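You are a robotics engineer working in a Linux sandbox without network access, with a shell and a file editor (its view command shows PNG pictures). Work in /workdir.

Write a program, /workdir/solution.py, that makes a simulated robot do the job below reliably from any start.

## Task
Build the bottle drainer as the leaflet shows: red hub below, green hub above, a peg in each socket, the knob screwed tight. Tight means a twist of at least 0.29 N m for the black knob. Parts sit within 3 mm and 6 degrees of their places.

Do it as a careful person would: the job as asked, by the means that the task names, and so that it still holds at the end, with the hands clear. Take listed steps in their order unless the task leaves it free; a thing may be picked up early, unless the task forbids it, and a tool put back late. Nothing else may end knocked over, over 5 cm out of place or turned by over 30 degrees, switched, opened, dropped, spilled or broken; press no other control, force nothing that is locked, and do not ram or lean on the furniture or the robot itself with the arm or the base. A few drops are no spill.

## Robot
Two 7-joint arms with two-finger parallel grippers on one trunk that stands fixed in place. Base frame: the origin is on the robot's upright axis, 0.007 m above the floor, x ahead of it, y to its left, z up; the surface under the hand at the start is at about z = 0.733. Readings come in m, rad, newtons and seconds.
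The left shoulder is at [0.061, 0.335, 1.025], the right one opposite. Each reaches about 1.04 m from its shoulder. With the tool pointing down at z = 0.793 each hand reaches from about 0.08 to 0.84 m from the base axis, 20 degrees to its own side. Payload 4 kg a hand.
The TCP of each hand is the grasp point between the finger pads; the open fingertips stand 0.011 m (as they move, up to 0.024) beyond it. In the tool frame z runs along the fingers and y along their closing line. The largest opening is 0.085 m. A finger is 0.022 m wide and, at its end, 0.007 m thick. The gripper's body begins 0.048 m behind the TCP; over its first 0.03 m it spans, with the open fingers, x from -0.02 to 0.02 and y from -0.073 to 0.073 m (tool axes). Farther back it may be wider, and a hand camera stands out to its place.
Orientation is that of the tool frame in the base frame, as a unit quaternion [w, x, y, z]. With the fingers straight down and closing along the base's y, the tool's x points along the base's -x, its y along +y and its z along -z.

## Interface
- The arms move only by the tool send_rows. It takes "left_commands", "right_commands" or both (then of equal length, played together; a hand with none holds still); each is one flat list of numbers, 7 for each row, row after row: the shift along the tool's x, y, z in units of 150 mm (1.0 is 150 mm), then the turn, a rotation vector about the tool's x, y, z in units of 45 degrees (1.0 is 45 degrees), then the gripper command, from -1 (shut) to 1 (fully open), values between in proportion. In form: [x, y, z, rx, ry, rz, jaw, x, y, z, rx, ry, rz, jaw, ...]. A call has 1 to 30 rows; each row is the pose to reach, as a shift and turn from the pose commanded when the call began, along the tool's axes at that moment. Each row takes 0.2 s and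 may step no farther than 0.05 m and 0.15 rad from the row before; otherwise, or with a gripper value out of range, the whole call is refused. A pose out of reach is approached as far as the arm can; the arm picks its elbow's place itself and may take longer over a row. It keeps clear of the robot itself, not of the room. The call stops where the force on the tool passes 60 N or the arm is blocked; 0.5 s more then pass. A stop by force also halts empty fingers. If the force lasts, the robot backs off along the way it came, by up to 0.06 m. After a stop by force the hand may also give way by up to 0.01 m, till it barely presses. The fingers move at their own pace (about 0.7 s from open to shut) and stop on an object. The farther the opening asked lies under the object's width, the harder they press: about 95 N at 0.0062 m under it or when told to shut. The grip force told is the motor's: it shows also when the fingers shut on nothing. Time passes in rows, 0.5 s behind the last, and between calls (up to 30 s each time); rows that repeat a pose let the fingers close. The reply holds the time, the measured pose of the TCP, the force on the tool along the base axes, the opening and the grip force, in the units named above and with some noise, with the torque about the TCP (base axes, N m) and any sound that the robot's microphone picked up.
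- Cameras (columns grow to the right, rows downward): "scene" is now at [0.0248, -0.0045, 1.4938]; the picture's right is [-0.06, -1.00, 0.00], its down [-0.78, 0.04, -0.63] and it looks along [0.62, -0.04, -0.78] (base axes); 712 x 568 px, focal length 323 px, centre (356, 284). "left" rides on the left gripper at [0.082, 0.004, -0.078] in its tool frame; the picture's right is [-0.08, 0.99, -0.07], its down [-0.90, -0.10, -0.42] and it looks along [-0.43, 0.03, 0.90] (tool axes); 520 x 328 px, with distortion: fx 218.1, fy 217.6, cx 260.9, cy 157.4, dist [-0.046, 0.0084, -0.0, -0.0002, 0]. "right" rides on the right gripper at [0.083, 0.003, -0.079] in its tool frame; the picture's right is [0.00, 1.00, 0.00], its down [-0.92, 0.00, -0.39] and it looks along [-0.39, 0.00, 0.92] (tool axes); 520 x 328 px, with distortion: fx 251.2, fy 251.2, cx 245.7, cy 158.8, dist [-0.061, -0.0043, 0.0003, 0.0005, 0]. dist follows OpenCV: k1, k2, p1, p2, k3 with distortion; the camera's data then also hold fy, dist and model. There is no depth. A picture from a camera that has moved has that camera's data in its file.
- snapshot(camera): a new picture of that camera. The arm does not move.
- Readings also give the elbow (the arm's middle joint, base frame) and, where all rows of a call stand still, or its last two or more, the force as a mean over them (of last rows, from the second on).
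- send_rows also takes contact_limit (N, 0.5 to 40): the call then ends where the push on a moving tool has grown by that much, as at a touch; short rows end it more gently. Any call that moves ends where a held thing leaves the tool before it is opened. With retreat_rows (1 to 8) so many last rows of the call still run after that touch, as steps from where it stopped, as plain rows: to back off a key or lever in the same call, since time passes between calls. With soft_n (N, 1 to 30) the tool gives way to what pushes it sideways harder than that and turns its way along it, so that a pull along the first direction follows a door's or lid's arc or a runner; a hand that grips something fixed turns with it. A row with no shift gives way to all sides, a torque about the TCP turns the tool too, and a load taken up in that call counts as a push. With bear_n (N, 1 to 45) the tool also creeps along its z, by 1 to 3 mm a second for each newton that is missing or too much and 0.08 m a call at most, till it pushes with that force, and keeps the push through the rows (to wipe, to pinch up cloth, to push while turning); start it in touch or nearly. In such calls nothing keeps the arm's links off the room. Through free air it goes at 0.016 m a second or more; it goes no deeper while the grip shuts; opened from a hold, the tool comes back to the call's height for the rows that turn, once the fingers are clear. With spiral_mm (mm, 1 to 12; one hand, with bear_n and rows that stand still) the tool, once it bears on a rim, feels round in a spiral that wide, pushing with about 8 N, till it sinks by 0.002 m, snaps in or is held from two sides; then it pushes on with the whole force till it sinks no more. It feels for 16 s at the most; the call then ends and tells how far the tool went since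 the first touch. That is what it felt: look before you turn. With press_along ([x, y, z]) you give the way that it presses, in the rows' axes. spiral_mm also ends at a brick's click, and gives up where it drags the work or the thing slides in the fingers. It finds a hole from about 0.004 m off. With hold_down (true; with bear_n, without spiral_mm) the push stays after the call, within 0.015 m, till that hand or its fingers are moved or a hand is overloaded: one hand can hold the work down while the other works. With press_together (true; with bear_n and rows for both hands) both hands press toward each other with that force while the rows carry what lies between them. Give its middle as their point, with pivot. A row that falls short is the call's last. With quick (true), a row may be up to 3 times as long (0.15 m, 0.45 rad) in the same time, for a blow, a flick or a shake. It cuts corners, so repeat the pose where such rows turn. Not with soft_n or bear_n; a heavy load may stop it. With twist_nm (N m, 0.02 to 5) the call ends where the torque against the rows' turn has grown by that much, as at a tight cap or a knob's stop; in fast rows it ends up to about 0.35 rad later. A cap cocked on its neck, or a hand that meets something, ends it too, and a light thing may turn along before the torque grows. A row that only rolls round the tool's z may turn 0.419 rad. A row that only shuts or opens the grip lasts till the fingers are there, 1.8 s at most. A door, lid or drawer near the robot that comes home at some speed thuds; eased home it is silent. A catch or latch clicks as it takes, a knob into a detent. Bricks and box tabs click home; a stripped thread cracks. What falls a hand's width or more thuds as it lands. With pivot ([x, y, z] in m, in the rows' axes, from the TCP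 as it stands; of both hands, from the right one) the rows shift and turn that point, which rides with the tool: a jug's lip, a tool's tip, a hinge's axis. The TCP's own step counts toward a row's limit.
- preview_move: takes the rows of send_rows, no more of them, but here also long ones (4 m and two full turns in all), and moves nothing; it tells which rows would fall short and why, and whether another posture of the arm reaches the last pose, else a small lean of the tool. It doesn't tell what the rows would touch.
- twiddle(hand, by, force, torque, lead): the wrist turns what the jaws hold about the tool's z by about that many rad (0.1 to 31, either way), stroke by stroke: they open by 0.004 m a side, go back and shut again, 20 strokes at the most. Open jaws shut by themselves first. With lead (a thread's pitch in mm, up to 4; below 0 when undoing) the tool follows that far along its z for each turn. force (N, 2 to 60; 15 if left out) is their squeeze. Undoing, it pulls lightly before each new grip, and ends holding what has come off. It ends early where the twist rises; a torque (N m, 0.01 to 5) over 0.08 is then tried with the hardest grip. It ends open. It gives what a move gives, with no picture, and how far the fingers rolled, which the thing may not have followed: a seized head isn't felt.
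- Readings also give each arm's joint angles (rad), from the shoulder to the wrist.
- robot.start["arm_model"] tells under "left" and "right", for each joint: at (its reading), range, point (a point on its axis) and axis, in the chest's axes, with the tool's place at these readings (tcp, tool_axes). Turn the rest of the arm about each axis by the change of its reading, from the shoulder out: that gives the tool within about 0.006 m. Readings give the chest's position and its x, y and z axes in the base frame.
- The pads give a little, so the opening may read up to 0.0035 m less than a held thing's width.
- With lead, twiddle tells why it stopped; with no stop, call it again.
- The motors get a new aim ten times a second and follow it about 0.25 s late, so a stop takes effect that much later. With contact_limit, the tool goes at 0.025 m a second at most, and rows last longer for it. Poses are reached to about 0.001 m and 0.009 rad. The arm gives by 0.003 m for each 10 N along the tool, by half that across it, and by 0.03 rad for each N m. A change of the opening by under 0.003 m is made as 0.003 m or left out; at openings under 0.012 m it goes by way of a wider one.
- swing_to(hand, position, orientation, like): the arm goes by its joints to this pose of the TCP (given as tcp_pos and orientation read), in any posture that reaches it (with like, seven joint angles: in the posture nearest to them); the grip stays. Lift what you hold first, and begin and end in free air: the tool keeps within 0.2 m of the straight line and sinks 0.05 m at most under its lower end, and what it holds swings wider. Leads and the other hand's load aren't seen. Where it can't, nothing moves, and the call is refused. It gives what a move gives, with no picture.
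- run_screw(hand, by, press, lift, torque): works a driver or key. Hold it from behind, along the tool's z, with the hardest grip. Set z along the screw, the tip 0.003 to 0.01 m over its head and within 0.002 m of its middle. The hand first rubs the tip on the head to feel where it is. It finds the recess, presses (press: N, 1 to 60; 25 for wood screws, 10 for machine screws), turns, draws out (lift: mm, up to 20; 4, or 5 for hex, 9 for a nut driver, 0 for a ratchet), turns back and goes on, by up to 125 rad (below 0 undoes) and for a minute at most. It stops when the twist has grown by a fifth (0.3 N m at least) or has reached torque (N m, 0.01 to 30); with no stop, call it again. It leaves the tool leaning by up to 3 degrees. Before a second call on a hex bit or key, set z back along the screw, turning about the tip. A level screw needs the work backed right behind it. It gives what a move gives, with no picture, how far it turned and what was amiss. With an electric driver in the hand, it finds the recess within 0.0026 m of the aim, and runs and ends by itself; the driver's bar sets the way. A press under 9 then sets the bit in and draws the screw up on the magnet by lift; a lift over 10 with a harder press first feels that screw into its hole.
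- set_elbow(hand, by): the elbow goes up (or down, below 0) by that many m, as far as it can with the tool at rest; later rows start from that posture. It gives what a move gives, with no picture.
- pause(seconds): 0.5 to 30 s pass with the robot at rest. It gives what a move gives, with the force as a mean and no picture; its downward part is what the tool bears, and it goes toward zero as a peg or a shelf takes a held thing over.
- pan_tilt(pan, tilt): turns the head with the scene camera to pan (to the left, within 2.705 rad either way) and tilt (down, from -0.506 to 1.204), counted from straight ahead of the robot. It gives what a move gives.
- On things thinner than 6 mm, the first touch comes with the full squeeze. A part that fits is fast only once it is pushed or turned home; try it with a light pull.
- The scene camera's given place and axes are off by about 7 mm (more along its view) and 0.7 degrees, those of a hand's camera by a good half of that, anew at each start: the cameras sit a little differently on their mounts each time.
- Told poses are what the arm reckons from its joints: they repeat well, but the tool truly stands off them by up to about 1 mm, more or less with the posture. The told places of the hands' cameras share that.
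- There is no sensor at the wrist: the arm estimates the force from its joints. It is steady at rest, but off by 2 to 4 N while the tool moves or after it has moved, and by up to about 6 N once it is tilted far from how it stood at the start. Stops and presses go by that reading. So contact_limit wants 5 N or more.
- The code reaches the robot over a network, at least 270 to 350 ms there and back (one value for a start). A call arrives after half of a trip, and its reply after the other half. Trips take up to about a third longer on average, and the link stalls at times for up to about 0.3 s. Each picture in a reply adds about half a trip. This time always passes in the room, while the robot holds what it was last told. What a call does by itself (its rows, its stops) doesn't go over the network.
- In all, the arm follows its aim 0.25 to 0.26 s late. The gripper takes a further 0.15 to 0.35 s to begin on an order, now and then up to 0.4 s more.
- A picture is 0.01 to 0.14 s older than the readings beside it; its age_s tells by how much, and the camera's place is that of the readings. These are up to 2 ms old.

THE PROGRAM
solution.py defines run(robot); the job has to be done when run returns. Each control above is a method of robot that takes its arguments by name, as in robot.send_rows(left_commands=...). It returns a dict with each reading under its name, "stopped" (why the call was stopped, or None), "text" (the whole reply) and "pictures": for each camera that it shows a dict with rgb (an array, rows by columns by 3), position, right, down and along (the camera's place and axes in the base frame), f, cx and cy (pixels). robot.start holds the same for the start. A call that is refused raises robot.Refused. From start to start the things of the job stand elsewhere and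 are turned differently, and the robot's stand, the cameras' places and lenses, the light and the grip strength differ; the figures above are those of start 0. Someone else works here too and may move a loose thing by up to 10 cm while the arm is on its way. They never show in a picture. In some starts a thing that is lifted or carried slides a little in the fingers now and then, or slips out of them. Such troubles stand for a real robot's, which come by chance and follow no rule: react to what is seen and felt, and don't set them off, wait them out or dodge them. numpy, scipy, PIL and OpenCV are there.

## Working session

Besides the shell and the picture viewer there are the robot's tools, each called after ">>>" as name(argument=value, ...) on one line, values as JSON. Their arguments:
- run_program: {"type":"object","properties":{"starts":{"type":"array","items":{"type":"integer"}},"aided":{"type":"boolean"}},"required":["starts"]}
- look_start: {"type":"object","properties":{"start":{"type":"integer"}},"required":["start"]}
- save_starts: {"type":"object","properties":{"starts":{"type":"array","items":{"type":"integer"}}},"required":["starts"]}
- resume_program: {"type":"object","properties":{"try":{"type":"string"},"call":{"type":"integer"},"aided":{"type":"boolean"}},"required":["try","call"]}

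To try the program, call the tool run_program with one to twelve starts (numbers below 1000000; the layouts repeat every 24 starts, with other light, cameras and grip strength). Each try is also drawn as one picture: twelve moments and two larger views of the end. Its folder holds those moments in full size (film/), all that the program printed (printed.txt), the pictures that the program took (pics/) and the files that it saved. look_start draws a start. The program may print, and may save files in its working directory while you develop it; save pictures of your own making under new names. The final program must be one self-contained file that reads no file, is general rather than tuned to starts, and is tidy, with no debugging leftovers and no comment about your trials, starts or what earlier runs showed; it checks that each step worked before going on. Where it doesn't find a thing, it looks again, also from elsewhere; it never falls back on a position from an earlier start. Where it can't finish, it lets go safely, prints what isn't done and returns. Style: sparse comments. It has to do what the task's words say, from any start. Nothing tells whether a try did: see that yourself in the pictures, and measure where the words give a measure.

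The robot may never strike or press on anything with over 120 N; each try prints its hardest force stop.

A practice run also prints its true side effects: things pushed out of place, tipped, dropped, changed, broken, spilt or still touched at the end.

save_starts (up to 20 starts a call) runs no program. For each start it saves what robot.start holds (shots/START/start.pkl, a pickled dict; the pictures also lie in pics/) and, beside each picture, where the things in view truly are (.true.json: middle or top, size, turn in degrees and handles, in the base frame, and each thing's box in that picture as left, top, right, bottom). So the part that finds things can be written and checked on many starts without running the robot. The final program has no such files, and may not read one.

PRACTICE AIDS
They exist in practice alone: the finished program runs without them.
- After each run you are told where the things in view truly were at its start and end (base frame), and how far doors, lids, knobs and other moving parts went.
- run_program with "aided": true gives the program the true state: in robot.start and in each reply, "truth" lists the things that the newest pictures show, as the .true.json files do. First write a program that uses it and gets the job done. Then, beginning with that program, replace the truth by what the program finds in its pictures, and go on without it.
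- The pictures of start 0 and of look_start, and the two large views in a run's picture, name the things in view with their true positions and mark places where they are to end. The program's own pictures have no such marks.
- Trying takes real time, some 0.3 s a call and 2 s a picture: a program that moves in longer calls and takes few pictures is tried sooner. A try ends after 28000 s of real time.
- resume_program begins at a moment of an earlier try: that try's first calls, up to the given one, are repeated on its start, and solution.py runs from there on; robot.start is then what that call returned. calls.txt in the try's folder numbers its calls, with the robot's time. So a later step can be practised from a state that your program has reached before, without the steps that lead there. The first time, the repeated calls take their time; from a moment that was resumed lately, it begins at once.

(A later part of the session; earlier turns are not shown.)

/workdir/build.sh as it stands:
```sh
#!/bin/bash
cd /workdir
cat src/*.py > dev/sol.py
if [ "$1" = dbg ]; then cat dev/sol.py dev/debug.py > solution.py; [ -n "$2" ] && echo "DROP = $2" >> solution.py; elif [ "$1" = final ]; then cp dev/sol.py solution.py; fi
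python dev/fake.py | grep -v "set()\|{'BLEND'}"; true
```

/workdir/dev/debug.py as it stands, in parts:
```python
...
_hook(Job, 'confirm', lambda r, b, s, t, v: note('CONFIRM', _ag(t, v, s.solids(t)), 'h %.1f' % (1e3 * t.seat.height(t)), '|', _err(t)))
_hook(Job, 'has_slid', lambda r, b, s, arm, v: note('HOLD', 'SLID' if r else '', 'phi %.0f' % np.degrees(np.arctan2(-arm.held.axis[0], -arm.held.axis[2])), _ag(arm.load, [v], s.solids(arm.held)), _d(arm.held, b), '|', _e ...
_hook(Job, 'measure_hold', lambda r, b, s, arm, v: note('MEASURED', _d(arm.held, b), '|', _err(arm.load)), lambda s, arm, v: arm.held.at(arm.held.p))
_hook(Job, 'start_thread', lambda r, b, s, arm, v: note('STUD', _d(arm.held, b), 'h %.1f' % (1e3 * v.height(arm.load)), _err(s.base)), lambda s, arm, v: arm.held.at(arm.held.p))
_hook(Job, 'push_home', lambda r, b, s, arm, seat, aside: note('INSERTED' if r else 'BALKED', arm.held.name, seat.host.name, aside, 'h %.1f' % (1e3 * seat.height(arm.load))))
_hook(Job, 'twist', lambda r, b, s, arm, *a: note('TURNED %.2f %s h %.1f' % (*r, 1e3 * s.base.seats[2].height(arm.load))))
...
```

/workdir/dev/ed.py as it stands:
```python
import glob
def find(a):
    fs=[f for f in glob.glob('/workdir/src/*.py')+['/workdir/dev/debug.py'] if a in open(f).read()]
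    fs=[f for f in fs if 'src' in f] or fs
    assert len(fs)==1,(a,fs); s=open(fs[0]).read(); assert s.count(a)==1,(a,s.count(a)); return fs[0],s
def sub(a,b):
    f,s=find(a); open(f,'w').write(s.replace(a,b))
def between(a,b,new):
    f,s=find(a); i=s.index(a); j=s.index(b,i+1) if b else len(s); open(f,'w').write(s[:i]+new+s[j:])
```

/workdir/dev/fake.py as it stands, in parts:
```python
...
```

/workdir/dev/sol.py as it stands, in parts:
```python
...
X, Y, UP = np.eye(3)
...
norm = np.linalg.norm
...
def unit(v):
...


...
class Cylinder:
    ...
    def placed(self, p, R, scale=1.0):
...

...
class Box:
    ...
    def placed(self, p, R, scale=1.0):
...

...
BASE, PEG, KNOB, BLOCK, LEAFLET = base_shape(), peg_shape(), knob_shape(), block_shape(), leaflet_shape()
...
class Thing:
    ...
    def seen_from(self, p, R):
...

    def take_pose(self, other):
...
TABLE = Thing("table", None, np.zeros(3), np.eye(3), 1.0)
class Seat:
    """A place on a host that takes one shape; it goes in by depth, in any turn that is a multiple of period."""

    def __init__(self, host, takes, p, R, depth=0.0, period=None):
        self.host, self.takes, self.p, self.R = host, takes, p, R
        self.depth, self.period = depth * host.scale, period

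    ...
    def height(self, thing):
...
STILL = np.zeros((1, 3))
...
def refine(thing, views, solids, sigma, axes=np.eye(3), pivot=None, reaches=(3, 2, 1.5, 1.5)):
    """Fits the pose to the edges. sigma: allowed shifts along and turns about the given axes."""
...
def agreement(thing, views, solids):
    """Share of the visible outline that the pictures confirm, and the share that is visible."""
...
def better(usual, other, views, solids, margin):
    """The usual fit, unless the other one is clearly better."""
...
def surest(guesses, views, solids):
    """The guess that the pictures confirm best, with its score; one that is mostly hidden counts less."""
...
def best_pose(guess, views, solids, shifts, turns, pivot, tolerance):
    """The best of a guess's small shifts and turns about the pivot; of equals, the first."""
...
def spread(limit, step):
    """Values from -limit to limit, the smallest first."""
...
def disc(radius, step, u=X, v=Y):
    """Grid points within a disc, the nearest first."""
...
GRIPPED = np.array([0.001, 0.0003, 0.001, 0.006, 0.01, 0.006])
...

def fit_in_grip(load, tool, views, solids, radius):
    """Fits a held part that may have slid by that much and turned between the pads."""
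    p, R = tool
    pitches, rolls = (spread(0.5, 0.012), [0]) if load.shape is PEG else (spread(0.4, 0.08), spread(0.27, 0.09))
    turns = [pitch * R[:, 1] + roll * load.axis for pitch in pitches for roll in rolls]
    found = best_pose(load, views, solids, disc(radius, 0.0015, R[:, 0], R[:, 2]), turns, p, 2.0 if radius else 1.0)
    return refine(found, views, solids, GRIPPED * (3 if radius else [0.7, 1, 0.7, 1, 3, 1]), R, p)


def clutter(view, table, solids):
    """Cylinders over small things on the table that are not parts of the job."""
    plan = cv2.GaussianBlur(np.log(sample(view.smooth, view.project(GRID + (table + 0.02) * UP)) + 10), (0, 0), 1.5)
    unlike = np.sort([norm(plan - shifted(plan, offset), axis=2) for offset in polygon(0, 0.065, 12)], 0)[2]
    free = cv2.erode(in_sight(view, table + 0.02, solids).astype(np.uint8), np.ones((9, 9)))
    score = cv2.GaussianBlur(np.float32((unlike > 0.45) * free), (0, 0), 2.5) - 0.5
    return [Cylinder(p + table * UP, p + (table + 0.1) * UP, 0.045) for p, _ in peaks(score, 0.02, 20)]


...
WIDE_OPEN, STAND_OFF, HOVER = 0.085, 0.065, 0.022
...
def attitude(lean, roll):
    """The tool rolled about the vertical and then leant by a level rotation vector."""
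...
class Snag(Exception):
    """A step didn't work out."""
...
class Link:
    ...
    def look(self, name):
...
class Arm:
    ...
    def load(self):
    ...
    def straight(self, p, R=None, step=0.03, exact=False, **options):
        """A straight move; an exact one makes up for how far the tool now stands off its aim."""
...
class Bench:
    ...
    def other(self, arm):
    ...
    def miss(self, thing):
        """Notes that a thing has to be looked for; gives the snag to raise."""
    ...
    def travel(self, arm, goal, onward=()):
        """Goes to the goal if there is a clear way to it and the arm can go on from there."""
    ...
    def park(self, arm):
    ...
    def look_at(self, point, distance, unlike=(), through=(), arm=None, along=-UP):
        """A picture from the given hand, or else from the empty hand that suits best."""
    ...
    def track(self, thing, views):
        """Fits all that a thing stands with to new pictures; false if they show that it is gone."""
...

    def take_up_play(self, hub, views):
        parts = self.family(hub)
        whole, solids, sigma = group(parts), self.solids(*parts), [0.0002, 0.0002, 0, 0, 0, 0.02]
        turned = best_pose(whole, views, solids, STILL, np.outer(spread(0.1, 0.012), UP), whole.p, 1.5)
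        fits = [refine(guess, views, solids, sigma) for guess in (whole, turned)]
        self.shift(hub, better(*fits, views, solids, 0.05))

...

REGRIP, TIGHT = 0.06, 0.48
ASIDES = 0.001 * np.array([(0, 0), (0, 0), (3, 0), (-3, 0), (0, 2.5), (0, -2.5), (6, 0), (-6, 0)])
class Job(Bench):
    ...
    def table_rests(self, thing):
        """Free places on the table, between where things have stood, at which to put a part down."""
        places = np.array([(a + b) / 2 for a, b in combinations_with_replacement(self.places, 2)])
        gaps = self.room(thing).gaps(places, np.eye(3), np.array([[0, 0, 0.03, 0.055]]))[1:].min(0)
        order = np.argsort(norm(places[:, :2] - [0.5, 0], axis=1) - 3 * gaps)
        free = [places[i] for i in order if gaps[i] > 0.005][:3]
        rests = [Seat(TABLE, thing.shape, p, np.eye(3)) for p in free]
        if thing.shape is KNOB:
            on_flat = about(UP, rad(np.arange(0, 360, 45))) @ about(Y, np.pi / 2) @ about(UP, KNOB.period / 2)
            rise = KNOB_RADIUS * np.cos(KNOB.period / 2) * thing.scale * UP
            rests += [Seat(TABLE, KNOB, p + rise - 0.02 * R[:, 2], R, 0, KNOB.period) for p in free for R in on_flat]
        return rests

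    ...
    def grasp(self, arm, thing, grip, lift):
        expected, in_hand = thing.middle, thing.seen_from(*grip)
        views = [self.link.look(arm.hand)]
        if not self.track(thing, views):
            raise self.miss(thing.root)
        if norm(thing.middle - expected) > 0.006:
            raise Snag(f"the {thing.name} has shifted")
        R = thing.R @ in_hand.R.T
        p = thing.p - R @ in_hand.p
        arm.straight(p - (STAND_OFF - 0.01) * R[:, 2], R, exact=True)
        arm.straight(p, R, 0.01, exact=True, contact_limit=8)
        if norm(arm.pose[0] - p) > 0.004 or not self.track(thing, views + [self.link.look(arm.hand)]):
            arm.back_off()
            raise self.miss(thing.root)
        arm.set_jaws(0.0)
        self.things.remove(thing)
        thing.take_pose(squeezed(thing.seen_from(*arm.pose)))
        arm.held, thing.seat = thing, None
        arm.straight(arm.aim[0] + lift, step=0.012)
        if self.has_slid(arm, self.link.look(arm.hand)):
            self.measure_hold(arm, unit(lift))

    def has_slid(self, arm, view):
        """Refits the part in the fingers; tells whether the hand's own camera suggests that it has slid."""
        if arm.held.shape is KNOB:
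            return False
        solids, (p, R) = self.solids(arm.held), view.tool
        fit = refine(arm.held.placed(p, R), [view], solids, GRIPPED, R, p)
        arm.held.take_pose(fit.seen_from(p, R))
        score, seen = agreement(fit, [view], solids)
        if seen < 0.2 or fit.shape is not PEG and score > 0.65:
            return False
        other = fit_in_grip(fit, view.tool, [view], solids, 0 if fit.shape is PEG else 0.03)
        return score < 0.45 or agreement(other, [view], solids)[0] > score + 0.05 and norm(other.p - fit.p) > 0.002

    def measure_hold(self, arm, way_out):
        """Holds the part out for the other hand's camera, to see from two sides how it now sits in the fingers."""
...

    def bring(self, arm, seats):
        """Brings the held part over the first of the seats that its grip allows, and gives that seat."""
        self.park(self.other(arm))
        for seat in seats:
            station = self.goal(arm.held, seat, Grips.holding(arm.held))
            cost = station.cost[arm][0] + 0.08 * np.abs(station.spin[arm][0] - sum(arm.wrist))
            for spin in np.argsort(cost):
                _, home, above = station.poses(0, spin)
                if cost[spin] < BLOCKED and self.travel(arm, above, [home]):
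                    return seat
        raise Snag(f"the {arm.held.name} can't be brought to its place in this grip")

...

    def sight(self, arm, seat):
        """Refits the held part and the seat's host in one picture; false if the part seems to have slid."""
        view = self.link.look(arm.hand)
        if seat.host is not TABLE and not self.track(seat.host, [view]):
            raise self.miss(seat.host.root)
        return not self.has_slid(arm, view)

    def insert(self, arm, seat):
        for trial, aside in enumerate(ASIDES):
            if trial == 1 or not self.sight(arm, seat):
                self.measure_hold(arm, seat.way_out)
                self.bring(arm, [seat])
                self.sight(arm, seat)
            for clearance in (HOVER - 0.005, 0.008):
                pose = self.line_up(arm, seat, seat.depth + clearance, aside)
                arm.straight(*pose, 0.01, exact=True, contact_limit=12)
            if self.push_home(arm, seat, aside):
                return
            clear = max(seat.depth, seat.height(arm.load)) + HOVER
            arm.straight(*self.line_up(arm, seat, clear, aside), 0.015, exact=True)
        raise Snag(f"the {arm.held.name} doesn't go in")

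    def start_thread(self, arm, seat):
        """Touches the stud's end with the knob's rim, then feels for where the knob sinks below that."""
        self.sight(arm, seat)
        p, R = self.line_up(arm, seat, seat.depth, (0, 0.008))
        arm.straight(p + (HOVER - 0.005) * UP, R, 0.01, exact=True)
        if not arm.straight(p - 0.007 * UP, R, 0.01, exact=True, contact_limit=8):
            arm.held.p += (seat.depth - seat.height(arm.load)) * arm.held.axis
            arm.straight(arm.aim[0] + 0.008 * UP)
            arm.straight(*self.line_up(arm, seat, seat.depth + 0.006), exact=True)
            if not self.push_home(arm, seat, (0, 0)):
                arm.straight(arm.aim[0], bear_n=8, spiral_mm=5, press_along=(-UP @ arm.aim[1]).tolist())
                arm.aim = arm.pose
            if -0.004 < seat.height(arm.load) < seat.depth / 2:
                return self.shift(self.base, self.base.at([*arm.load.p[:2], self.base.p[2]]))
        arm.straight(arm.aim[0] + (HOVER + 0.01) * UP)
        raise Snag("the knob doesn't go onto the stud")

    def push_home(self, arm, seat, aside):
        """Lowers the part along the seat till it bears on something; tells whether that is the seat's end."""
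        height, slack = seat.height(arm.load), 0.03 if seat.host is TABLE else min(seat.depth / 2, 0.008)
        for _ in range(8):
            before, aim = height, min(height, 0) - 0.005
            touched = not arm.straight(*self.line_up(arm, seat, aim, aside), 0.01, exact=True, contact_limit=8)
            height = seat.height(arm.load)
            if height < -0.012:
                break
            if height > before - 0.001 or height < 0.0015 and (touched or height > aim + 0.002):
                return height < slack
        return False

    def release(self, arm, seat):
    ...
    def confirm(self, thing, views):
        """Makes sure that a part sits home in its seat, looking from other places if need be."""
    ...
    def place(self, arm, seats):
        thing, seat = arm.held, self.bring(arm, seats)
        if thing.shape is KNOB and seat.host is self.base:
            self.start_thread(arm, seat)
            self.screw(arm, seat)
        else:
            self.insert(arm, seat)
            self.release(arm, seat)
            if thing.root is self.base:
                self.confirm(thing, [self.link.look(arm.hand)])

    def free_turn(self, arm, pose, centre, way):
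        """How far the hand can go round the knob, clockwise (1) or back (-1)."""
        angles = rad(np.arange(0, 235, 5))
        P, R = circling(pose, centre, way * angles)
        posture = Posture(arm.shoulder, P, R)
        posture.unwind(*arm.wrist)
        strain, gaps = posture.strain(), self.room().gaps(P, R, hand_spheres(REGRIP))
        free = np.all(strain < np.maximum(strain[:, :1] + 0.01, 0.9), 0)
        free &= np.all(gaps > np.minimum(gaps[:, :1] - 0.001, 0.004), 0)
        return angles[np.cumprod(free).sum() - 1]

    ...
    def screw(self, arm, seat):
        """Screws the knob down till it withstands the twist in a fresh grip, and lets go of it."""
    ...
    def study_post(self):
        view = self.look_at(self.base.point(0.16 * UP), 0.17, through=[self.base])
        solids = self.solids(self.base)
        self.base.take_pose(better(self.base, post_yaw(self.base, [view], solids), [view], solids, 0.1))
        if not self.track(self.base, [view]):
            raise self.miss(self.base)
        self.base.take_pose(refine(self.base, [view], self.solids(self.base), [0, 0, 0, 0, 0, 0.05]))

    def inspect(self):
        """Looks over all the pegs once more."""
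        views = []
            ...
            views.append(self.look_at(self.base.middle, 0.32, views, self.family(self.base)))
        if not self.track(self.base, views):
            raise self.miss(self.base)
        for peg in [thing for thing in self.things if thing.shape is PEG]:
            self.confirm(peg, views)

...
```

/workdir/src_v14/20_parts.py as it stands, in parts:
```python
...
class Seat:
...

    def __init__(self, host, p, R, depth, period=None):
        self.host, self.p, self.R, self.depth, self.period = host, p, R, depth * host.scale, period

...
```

```bash
cd /workdir/dev && python - <<'EOF'
from ed import *
between('''    def has_slid(self''','''    def bring(self''','''    def hold_in_doubt(self, arm, view):
        """Refits the part in the fingers; true if it has slid by more than the hand's own camera can vouch for."""
        if arm.held.shape is KNOB:
            return False
        solids, (p, R), is_peg = self.solids(arm.held), view.tool, arm.held.shape is PEG
        fit = slid = refine(arm.held.placed(p, R), [view], solids, GRIPPED, R, p)
        if is_peg or agreement(fit, [view], solids)[0] < 0.65:
            slid = better(fit, fit_in_grip(fit, view.tool, [view], solids, not is_peg), [view], solids, 0.05)
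        arm.held.take_pose((fit if is_peg else slid).seen_from(p, R))
        return agreement(slid, [view], solids)[0] < 0.45 or norm(slid.p - fit.p) > (0.002 if is_peg else 0.01)

    def settle_doubt(self, arm, way_out):
        """A peg is held out for the other hand's camera to measure; another part has to be taken anew."""
        arm.straight(arm.aim[0] + 0.03 * way_out, step=0.012)
        viewer, side = self.other(arm), np.sign(arm.shoulder[1]) * Y
        held_out = 0.47 * X + 0.14 * side + (self.table + 0.42) * UP, attitude(0 * UP, np.pi)
        if arm.held.shape is not PEG or not self.travel(arm, held_out):
            raise Snag(f"the {arm.held.name} has slid in the fingers")
        views, solids = [self.link.look(arm.hand)], self.solids(arm.held)
        for _ in range(3):
            views.append(self.look_at(arm.load.middle, 0.24, views[1:], [arm.held], viewer, side))
            score, fit = surest([arm.load, fit_in_grip(arm.load, arm.pose, views, solids, True)], views[1:], solids)
            arm.held.take_pose(fit.seen_from(*arm.pose))
            if score > 0.6:
                break
        self.park(viewer)

''')
sub('''        if self.has_slid(arm, self.link.look(arm.hand)):
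            self.measure_hold(arm, unit(lift))''','''        if self.hold_in_doubt(arm, self.link.look(arm.hand)):
            self.settle_doubt(arm, unit(lift))''')
between('''    def sight(self''','''            for clearance in (HOVER''','''    def insert(self, arm, seat):
        for trial, aside in enumerate(ASIDES):
            view = self.link.look(arm.hand)
            if self.hold_in_doubt(arm, view) or trial == 1 and arm.held.shape is PEG:
                self.settle_doubt(arm, seat.way_out)
                self.bring(arm, [seat])
                view = self.link.look(arm.hand)
            self.verify(seat.host, [view])
''')
sub('''        self.sight(arm, seat)
''','''        self.verify(self.base, [self.link.look(arm.hand)])
''')
sub('''        if not self.track(thing, views):
            raise self.miss(thing.root)
''','''        self.verify(thing, views)
''')
sub('''        if not self.track(self.base, [view]):
            raise self.miss(self.base)
''','''        self.verify(self.base, [view])
''')
sub('''        if not self.track(self.base, views):
            raise self.miss(self.base)
''','''        self.verify(self.base, views)
''')
sub('''    def take_up_play(''','''    def verify(self, thing, views):
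        if not self.track(thing, views):
            raise self.miss(thing.root)

    def take_up_play(''')
between('def fit_in_grip(','def clutter(','''def fit_in_grip(load, tool, views, solids, may_shift):
    """Fits a held part that may have turned between the pads, and shifted too."""
    p, R = tool
    pitches, rolls = (spread(0.5, 0.012), [0]) if load.shape is PEG else (spread(0.4, 0.08), spread(0.27, 0.09))
    turns = [pitch * R[:, 1] + roll * load.axis for pitch in pitches for roll in rolls]
    shifts = disc(0.045, 0.002, R[:, 0], R[:, 2]) if may_shift else STILL
    found = best_pose(load, views, solids, shifts, turns, p, 2.5 if may_shift else 1.0)
    return refine(found, views, solids, GRIPPED * (3 if may_shift else [0.7, 1, 0.7, 1, 3, 1]), R, p)


''')
sub('''        rests = [Seat(TABLE, thing.shape, p, np.eye(3)) for p in free]
''','''        rests = [Seat(TABLE, thing.shape, p, np.eye(3), REST_DEPTH) for p in free]
''')
sub('''            rests += [Seat(TABLE, KNOB, p + rise - 0.02 * R[:, 2], R, 0, KNOB.period) for p in free for R in on_flat]
''','''            rests += [Seat(TABLE, KNOB, p + rise - 0.02 * R[:, 2], R, REST_DEPTH, KNOB.period)
                      for p, R in product(free, on_flat)]
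''')
sub("REGRIP, TIGHT = 0.06, 0.48","REST_DEPTH, REGRIP, TIGHT = 0.03, 0.06, 0.48")
sub("p, R, depth=0.0, period=None","p, R, depth, period=None")
sub('''    def push_home(self, arm, seat, aside):''','''    def push_home(self, arm, seat, aside=(0, 0)):''')
sub("self.push_home(arm, seat, (0, 0))","self.push_home(arm, seat)")
sub('''        height, slack = seat.height(arm.load), 0.03 if seat.host is TABLE else min(seat.depth / 2, 0.008)
''','''        height = seat.height(arm.load)
''')
sub("return height < slack","return height < min(seat.depth / 2, 0.008)")
between('''        if thing.shape is KNOB and seat.host is self.base:''','''    def free_turn(''','''        if seat.host is TABLE:
            self.push_home(arm, seat)
            self.release(arm, seat)
        elif thing.shape is KNOB:
            self.start_thread(arm, seat)
            self.screw(arm, seat)
        else:
            self.insert(arm, seat)
            self.release(arm, seat)
            if thing.root is self.base:
                self.confirm(thing, [self.link.look(arm.hand)])

''')
sub("'has_slid'","'hold_in_doubt'"); sub("'measure_hold'","'settle_doubt'"); sub("seat, aside: note","seat, aside='': note")
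EOF
cd ..; ./build.sh dbg "{'peg': (0.5, 5)}"
```

```text
(no output)
```

>>> run_program(starts=[105,106,107], aided=true)

```text
start 105: the program ran to its end; ended at 462 s after 258 calls; force stops 0; side effects: bt peg7 is still touched; picture: runs/017_start105/film.png
truly, at the start (base frame, m): drainer base middle [0.47, -0.026, 0.847], turned -160.0 degrees; white peg middle [0.554, 0.193, 0.813], turned 93.0 degrees; white peg middle [0.597, 0.215, 0.813], turned 3.0 degrees; white peg middle [0.64, 0.238, 0.813], turned 136.0 degrees; white peg middle [0.576, 0.152, 0.813], turned -118.0 degrees; white peg middle [0.619, 0.174, 0.813], turned 44.0 degrees; white peg middle [0.662, 0.197, 0.813], turned 42.0 degrees; red hub middle [0.362, -0.274, 0.786], turned -40.0 degrees; white peg middle [0.5, -0.315, 0.813], turned 78.0 degrees; white peg middle [0.547, -0.302, 0.813], turned 107.0 degrees; white peg middle [0.593, -0.289, 0.813], turned 105.0 degrees; white peg middle [0.512, -0.36, 0.813], turned 42.0 degrees; white peg middle [0.559, -0.347, 0.813], turned 90.0 degrees; white peg middle [0.605, -0.334, 0.813], turned -102.0 degrees; green hub middle [0.386, 0.225, 0.786], turned -26.0 degrees; black knob middle [0.64, -0.428, 0.762], turned 169.0 degrees
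truly, at the end (base frame, m): drainer base middle [0.47, -0.026, 0.847], turned -160.0 degrees; white peg middle [0.555, 0.192, 0.813], turned 93.0 degrees; white peg middle [0.483, 0.042, 0.835], turned 15.0 degrees; white peg middle [0.535, -0.003, 0.835], turned 156.0 degrees; white peg middle [0.577, 0.151, 0.813], turned -118.0 degrees; white peg middle [0.419, 0.019, 0.835], turned -56.0 degrees; white peg middle [0.406, -0.048, 0.835], turned -23.0 degrees; red hub middle [0.47, -0.025, 0.815], turned -161.0 degrees; white peg middle [0.288, -0.802, 1.03], turned 132.0 degrees; white peg middle [0.547, -0.302, 0.813], turned 107.0 degrees; white peg middle [0.593, -0.289, 0.813], turned 105.0 degrees; white peg middle [0.522, -0.07, 0.835], turned -178.0 degrees; white peg middle [0.559, -0.347, 0.813], turned 90.0 degrees; white peg middle [0.605, -0.334, 0.813], turned -102.0 degrees; green hub middle [0.386, 0.225, 0.786], turned -26.0 degrees; black knob middle [0.64, -0.428, 0.762], turned 169.0 degrees
truly, parts that move: green mailer right inner wall turns from 90 (shut) to 0 (open) degrees: 0 at the start, 0 to 0 on the way, 0 at the end; green mailer right front ear turns from 90 (shut) to 0 (open) degrees: -0 at the start, -0 to -0 on the way, -0 at the end
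Giving up: the peg can't be brought to its place in this grip.
Not in place: green hub, knob, peg, peg, peg, peg, peg, peg, peg.
DROP peg [ 0.45 -0.14  0.92] | SNAG the peg has slipped from the fingers | SNAG the peg isn't where it should be | DROP peg [ 0.49 -0.26  0.87] | SNAG the peg has slipped from the fingers | SNAG the peg isn't where it should be | BALKED peg red hub [0. 0.] h -15.1 | MEASURED d [-17.5   1.9 -54.8] r [-0.2 14.7  0.8] | peg err  | SNAG the peg can't be brought to its place in this grip | SNAG the peg can't be brought to its place in this grip | SNAG the peg can't be brought to its place in this grip | SNAG the peg can't be brought to its place in this grip | SNAG the peg can't be brought to its place in this grip
calls 259 real 435 cpu 32

start 106: the program ran to its end; ended at 1560 s after 733 calls; force stops 0; side effects: none; picture: runs/017_start106/film.png
truly, at the start (base frame, m): drainer base middle [0.66, 0.093, 0.845], turned -19.0 degrees; white peg middle [0.613, 0.301, 0.811], turned -142.0 degrees; white peg middle [0.655, 0.325, 0.811], turned -78.0 degrees; white peg middle [0.698, 0.35, 0.811], turned -112.0 degrees; white peg middle [0.636, 0.26, 0.811], turned 19.0 degrees; white peg middle [0.679, 0.285, 0.811], turned -23.0 degrees; white peg middle [0.721, 0.309, 0.811], turned 53.0 degrees; red hub middle [0.535, -0.278, 0.783], turned 11.0 degrees; white peg middle [0.6, -0.147, 0.811], turned 38.0 degrees; white peg middle [0.646, -0.128, 0.811], turned -145.0 degrees; white peg middle [0.691, -0.108, 0.811], turned -82.0 degrees; white peg middle [0.619, -0.19, 0.811], turned 40.0 degrees; white peg middle [0.664, -0.171, 0.811], turned 41.0 degrees; white peg middle [0.709, -0.152, 0.811], turned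 27.0 degrees; green hub middle [0.476, 0.117, 0.783], turned 160.0 degrees; black knob middle [0.847, -0.209, 0.759], turned 14.0 degrees
truly, at the end (base frame, m): drainer base middle [0.662, 0.092, 0.845], turned -18.0 degrees; white peg middle [0.613, 0.301, 0.811], turned -142.0 degrees; white peg middle [0.655, 0.325, 0.811], turned -78.0 degrees; white peg middle [0.698, 0.35, 0.811], turned -112.0 degrees; white peg middle [0.61, 0.047, 0.833], turned -9.0 degrees; white peg middle [0.679, 0.285, 0.811], turned -23.0 degrees; white peg middle [0.721, 0.309, 0.811], turned 53.0 degrees; red hub middle [0.662, 0.093, 0.813], turned 102.0 degrees; white peg middle [0.727, 0.071, 0.832], turned 98.0 degrees; white peg middle [0.596, 0.114, 0.833], turned -141.0 degrees; white peg middle [0.648, 0.16, 0.833], turned 66.0 degrees; white peg middle [0.713, 0.139, 0.832], turned 57.0 degrees; white peg middle [0.676, 0.025, 0.833], turned 10.0 degrees; white peg middle [0.709, -0.001, 0.748], turned 128.0 degrees; green hub middle [0.662, 0.092, 0.896], turned 163.0 degrees; black knob middle [0.847, -0.209, 0.759], turned 14.0 degrees
truly, parts that move: green mailer right front ear turns from 90 (shut) to 0 (open) degrees: -0 at the start, -0 to -0 on the way, -0 at the end; green mailer front wall turns from 90 (shut) to 0 (open) degrees: 0 at the start, 0 to 0 on the way, 0 at the end
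Giving up: the peg isn't to be found.
Not in place: knob, peg, peg, peg, peg, peg, peg.
DROP peg [ 0.63 -0.1   0.83] | SNAG the peg has slipped from the fingers | SNAG the peg isn't where it should be | DROP peg [ 0.68 -0.01  0.85] | SNAG the peg has slipped from the fingers | SNAG the peg isn't where it should be | DROP peg [ 0.71 -0.11  0.86] | SNAG the peg has slipped from the fingers | SNAG the peg isn't where it should be | SNAG no hand gets to a place to look from | SNAG no hand gets to a place to look from | SNAG no hand gets to a place to look from | SNAG no hand gets to a place to look from | SNAG the peg isn't to be found | SNAG the peg isn't to be found | SNAG the peg isn't to be found | SNAG the peg isn't to be found
calls 734 real 1463 cpu 205

start 107: the program ran to its end; ended at 424 s after 192 calls; force stops 0; side effects: bt peg1 on the floor; picture: runs/017_start107/film.png
truly, at the start (base frame, m): drainer base middle [0.666, -0.011, 0.847], turned 0.0 degrees; white peg middle [0.599, 0.222, 0.814], turned -58.0 degrees; white peg middle [0.64, 0.199, 0.814], turned 180.0 degrees; white peg middle [0.68, 0.176, 0.814], turned -78.0 degrees; white peg middle [0.577, 0.184, 0.814], turned -77.0 degrees; white peg middle [0.617, 0.16, 0.814], turned -164.0 degrees; white peg middle [0.657, 0.137, 0.814], turned -52.0 degrees; red hub middle [0.487, -0.135, 0.788], turned -56.0 degrees; white peg middle [0.637, -0.181, 0.814], turned 61.0 degrees; white peg middle [0.683, -0.185, 0.814], turned 13.0 degrees; white peg middle [0.729, -0.189, 0.814], turned -71.0 degrees; white peg middle [0.633, -0.225, 0.814], turned 162.0 degrees; white peg middle [0.679, -0.229, 0.814], turned -49.0 degrees; white peg middle [0.725, -0.233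, 0.814], turned -61.0 degrees; green hub middle [0.475, 0.264, 0.788], turned 110.0 degrees; black knob middle [0.808, -0.222, 0.765], turned 69.0 degrees
truly, at the end (base frame, m): drainer base middle [0.666, -0.011, 0.847], turned 0.0 degrees; white peg middle [0.241, -0.159, 0.015], turned -126.0 degrees; white peg middle [0.639, 0.199, 0.814], turned 180.0 degrees; white peg middle [0.679, 0.176, 0.814], turned -78.0 degrees; white peg middle [0.731, -0.01, 0.835], turned -133.0 degrees; white peg middle [0.617, 0.16, 0.814], turned -176.0 degrees; white peg middle [0.657, 0.137, 0.814], turned -52.0 degrees; red hub middle [0.666, -0.011, 0.816], turned 0.0 degrees; white peg middle [0.637, -0.181, 0.814], turned 61.0 degrees; white peg middle [0.683, -0.185, 0.814], turned 13.0 degrees; white peg middle [0.729, -0.189, 0.814], turned -71.0 degrees; white peg middle [0.633, -0.225, 0.814], turned 162.0 degrees; white peg middle [0.679, -0.229, 0.814], turned -49.0 degrees; white peg middle [0.725, -0.233, 0.814], turned -61.0 degrees; green hub middle [0.475, 0.264, 0.788], turned 110.0 degrees; black knob middle [0.808, -0.222, 0.765], turned 69.0 degrees
truly, parts that move: green mailer right front ear turns from 90 (shut) to 0 (open) degrees: -0 at the start, -0 to -0 on the way, -0 at the end; green mailer front wall turns from 90 (shut) to 0 (open) degrees: 0 at the start, 0 to 0 on the way, 0 at the end
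Giving up: no hand gets to a place to look from.
Not in place: green hub, knob, peg, peg, peg, peg, peg, peg, peg, peg, peg, peg, peg.
DROP peg [0.65 0.13 0.95] | SNAG the peg has slipped from the fingers | SNAG the peg isn't where it should be | SNAG no hand gets to a place to look from | SNAG no hand gets to a place to look from | SNAG no hand gets to a place to look from | SNAG no hand gets to a place to look from
calls 193 real 379 cpu 45
```

```bash
cd /workdir && ls && wc -l src/*.py && cat src/70_bench.py
```

```text
build.sh
dbg.sh
dev
ev.sh
explore0.pkl
mk.py
pics
runs
shots
solution.py
src
src_v14
start0
view
  151 src/10_geometry.py
  242 src/20_parts.py
  274 src/30_vision.py
  241 src/40_search.py
  279 src/50_planning.py
  131 src/60_arms.py
  260 src/70_bench.py
  392 src/80_job.py
 1970 total
# ---------------------------------------------------------------- keeping track of the table

class Bench:
    """The robot, what it knows of the things before it, and how it moves and looks among them."""

    def __init__(self, robot):
        self.link = Link(robot)
        self.arms = [Arm(self.link, hand) for hand in HANDS]
        self.shoulders = {arm: arm.shoulder for arm in self.arms}
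        self.rng = np.random.default_rng(0)
        self.table, self.base = 0.74, None
        self.things, self.lost, self.places = [], [], []
        self.clutter = [Box([0.8, 0, self.table], [0.55, 1.0, 0.15])]

    def other(self, arm):
        return self.arms[arm is self.arms[0]]

    def family(self, thing):
        return [thing] + [part for child in self.things if child.seat and child.seat.host is thing
                          for part in self.family(child)]

    def vacant(self, shape):
        taken = {thing.seat for thing in self.things}
        return [seat for thing in self.things for seat in thing.seats if seat.takes is shape and seat not in taken]

    def solids(self, *excluded):
        things = self.things + [arm.load for arm in self.arms if arm.held not in (None, *excluded)]
        return [solid for thing in things if thing not in excluded for solid in thing.solids]

    def keep_out(self, thing):
        """The space that a thing may take up if someone has moved it."""
        tops = np.array([part.top for part in self.family(thing)]) - thing.p
        return Cylinder(thing.p, thing.p + max(*tops[:, 2], 0.02) * UP, 0.11 + norm(tops[:, :2], axis=1).max())

    def room(self, *excluded, mover=None):
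        groups = [thing.bulk for thing in self.things if thing not in excluded]
        groups += [[self.keep_out(thing)] for thing in self.lost]
        if mover:
            other = self.other(mover)
            groups.append(arm_solids(self.link.readings, other.hand) + (other.load.bulk if other.held else []))
        return Room(self.table, groups, self.clutter)

    def shift(self, thing, found):
        """Gives the thing a new pose and takes along all that sits on it."""
        for part in reversed(self.family(thing)):
            part.take_pose(part.seen_from(thing.p, thing.R).placed(found.p, found.R))

    def miss(self, thing):
        """Notes that a thing has to be looked for; gives the snag to raise."""
        thing.seat, thing.fitted = None, False
        self.lost.append(thing)
        return Snag(f"the {thing.name} isn't where it should be")

    def route(self, arm, goal):
        return Route(self.room(mover=arm), arm.spheres, arm.shoulder, arm.wrist, arm.aim, goal, self.rng)

    def travel(self, arm, goal, onward=()):
        """Goes to the goal if there is a clear way to it and the arm can go on from there."""
        route = self.route(arm, goal)
        P, R = route.poses(0.04, 0.14)
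        return route.clear and arm.can_follow([*zip(P, R)], onward) and arm.follow(P, R)

    def park(self, arm):
        for _ in range(4):
            if norm(arm.pose[0] - arm.home[0]) < 0.02 or self.travel(arm, arm.home):
                break
            route = self.route(arm, arm.home)
            if route.clear:
                arm.follow(*route.poses(0.03, 0.1))
            else:
                arm.back_off()
        if min(arm.reading("joint angles")[[1, 5]]) < 0:
            arm.swing(*arm.home)

    def park_both(self):
        for arm in self.arms:
            self.park(arm)

    def look_at(self, point, distance, unlike=(), through=(), arm=None, along=-UP):
        """A picture from the given hand, or else from the empty hand that suits best."""
        viewers = [arm] if arm else [viewer for viewer in self.arms if not viewer.held]
        options = []
        for viewer in viewers:
            solids = self.solids(*through) + (arm_solids(self.link.readings, self.other(arm).hand) if arm else [])
            options += viewpoints(viewer, self.room(mover=arm), solids, point, distance, along, unlike)
        for _, viewer, pose in sorted(options, key=first):
            if not arm:
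                self.park(self.other(viewer))
            if self.travel(viewer, pose):
                return self.link.look(viewer.hand)
        raise Snag("no hand gets to a place to look from")

    def find_base(self):
        self.park_both()
        pan, tilt = self.link.robot.start["head pan, tilt"]
        for turn in (0, 0.35, -0.35):
            if abs(self.link.readings["head pan, tilt"][0] - pan - turn) > 0.1:
                self.link.move("pan_tilt", pan=pan + turn, tilt=tilt)
            scene = self.link.look("scene")
            for p, _ in spots(scene, "red", self.table + 0.02, 0.09, 0.135, [], 3):
                guess = Thing("base", BASE, p - 0.02 * UP, np.eye(3), 0.97)
                base = settle(guess, [scene], [], 0.02, 0, STANDING * [1, 1, 10, 1, 1, 1])
                if agreement(base, [scene], [])[0] > 0.45:
                    return scene, base
        raise Snag("the base isn't to be seen")

    def measure_base(self):
        """Finds the base and calibrates all cameras on it. Gives it with the pictures, the scene camera's first."""
        start = self.link.robot.start
        for name, camera in self.link.cameras.items():
            camera.fix = np.zeros(6)
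            if name in HANDS:
                seat_camera(View(camera, start["pictures"][name], start))
        scene, early = self.find_base()
        self.things, self.lost, views = [early, find_leaflet(early, [scene], early.solids)], [early], []
        for arm in self.arms:
            own, beside = [], early.p + [0, 0.09 * np.sign(arm.shoulder[1]), 0.06]
            for point, distance in [(beside, 0.35)] * 3 + [(early.p + 0.13 * UP, 0.26)]:
                own.append(self.look_at(point, distance, own, [early], arm))
            views += own
            self.park(arm)
        scene, rough = self.find_base()
        if norm(scene.project(rough.point(TRAY_RIM * UP)) - scene.project(early.point(TRAY_RIM * UP))) > 1.2:
            raise Snag("the base was moved while the robot looked at it")

        guesses = [Thing("base", BASE, [*rough.p[:2], self.table + rise], np.eye(3), scale)
                   for rise in np.linspace(-0.018, 0.018, 7) for scale in (0.92, 0.97, 1.02)]
        base = best_shift(guesses, views, [], disc(0.045, 0.004), 3)[1]
        calibrate(views, [base], (6, 5, 4, 3))
        base = post_yaw(base, views, [])
        sights = [unit(thing.point(TRAY_RIM * UP) - scene.eye) for thing in (rough, base)]
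        scene.camera.fix[3:] += turn_onto(*sights) @ scene.R
        calibrate([scene, *views], [base], (3, 2, 1.5))
        if min(agreement(base, [view], [])[0] for view in views) < LIKELY:
            raise Snag("the pictures of the base don't agree")
        return base, [scene, *views]

    def survey(self):
        base, views = self.measure_base()
        leaflet = find_leaflet(base, views[:1], base.solids)
        self.things, self.lost, found, missing = [base, leaflet], [], {base: base}, []
        for name, shape in [("block", BLOCK), ("block", BLOCK), ("red hub", RED_HUB), ("green hub", GREEN_HUB),
                            ("knob", KNOB)]:
            parts = with_pegs(Thing(name, shape, base.p, np.eye(3), base.scale))
            score, whole = search(group(parts), views, base.p[2], self.solids())
            if score > LIKELY:
                self.things += parts
                self.shift(parts[0], whole)
                found[parts[0]] = whole
            else:
                self.lost.append(parts[0])
                missing += parts
        calibrate(views, list(found.values()), (3, 2, 1.5, 1.5))
        for thing, whole in found.items():
            self.shift(thing, whole)
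            for part in self.family(thing):
                part.scale = base.scale
        leaflet.take_pose(refine(leaflet, views, self.solids(leaflet), STANDING, reaches=(5, 3, 2)))
        self.base, self.table, self.places = base, base.p[2], [thing.p for thing in found]
        self.clutter = clutter(views[0], self.table, [solid for thing in self.things for solid in thing.bulk])
        self.things += missing

    def rating(self, thing, views):
        """Agreement and visible share of a thing with all that sits on it."""
        parts = self.family(thing)
        return agreement(group(parts), views, self.solids(*parts))

    def track(self, thing, views):
        """Fits all that a thing stands with to new pictures; false if they show that it is gone."""
        parts = self.family(thing.root)
        whole, solids = group(parts), self.solids(*parts)
        if agreement(whole, views, solids)[1] < 0.15:
            return True
        fit = refine(whole, views, solids, SETTLED, pivot=whole.middle)
        if agreement(fit, views, solids)[0] < SURE:
            fit = better(fit, settle(whole, views, solids, 0.02, rad(10)), views, solids, 0.1)
        if agreement(fit, views, solids)[0] < 0.5:
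            return False
        self.shift(parts[0], fit)
        for hub in parts[1:]:
            if hub.shape in BORES and self.rating(hub, views)[1] > 0.25:
                self.take_up_play(hub, views)
        return self.rating(parts[0], views)[0] > LIKELY

    def verify(self, thing, views):
        if not self.track(thing, views):
            raise self.miss(thing.root)

    def take_up_play(self, hub, views):
        parts = self.family(hub)
        whole, solids, sigma = group(parts), self.solids(*parts), [0.0002, 0.0002, 0, 0, 0, 0.02]
        turned = best_pose(whole, views, solids, STILL, np.outer(spread(0.1, 0.012), UP), whole.p, 1.5)
        fits = [refine(guess, views, solids, sigma) for guess in (whole, turned)]
        self.shift(hub, better(*fits, views, solids, 0.05))

    def glance(self):
        """Checks in the scene camera whether someone has moved a thing."""
        scene = self.link.look("scene")
        for thing in self.things:
            if thing.seat or thing.shape in (LEAFLET, PEG) or thing.axis[2] < 0.95:
                continue
            parts = self.family(thing)
            whole, solids = group(parts), self.solids(*parts)
            score, seen = agreement(refine(whole, [scene], solids, SETTLED), [scene], solids)
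            if score < 0.45 and seen > 0.6:
                new_score, found = search(whole, [scene], self.table, solids)
                if new_score > max(LIKELY, score + 0.2) and norm(found.p - thing.p) > 0.015:
                    raise self.miss(thing)

    def find(self, thing, views):
        """The pose of a missing thing that the pictures confirm best: in a seat, standing or fallen."""
        parts = self.family(thing)
        whole, solids = group(parts), self.solids(*parts)
        seated = [in_seat(seat.holding(thing), seat, views, solids) for seat in self.vacant(thing.shape)]
        best = surest(seated, views, solids)
        if best[0] < SURE and thing.shape is not PEG:
            best = max(best, search(whole, views, self.table, solids), key=first)
        if best[0] < SURE and whole.shape in OPENINGS and len(views) > 1:
            known = self.solids(thing, *[block for block in self.things if block.shape is BLOCK])
            fits = [fit_freely(guess, views, solids) for guess in tumbled(thing, views, self.table, known, self.rng)]
            score, fallen = surest(fits, views, solids)
            best = max(best, (score - 0.05, fallen), key=first)
        return best

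    def locate(self, thing):
        """Looks for a thing from ever more places, beginning where it was last."""
        parts = self.family(thing)
        self.park_both()
        scene, views = self.link.look("scene"), []
        places = [thing.p] * 3 + [self.base.p] * 2
        places += [np.array([x, y, self.table]) for x in (0.72, 0.45) for y in (0, -0.3, 0.3) for _ in range(2)]
        for place in places:
            score, found = self.find(thing, [*views[:3], scene])
            if score > 0.5:
                self.shift(thing, found)
                for count in range(2):
                    views.insert(0, self.look_at(found.middle, 0.29, views[:count], parts))
                score, found = self.find(thing, [*views[:2], scene])
                if score > 0.58:
                    self.shift(thing, found)
                    thing.seat = next((seat for seat in self.vacant(thing.shape) if seat.contains(thing)), None)
                    thing.fitted = thing.shape is not KNOB and self.is_home(thing)
                    return self.lost.remove(thing)
            with suppress(Snag):
                views.insert(0, self.look_at(place, 0.4, views[:2], parts))
        raise Snag(f"the {thing.name} isn't to be found")

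    def is_home(self, thing):
        return thing.seat is not None and thing.root is self.base and thing.seat.height(thing) < 0.003


def with_pegs(thing):
    """The thing, and the pegs that a block comes with."""
    parts = [thing]
    for seat in thing.seats if thing.shape is BLOCK else []:
        parts.append(seat.holding(Thing("peg", PEG, thing.p, thing.R, thing.scale)))
        parts[-1].seat = seat
    return parts
```

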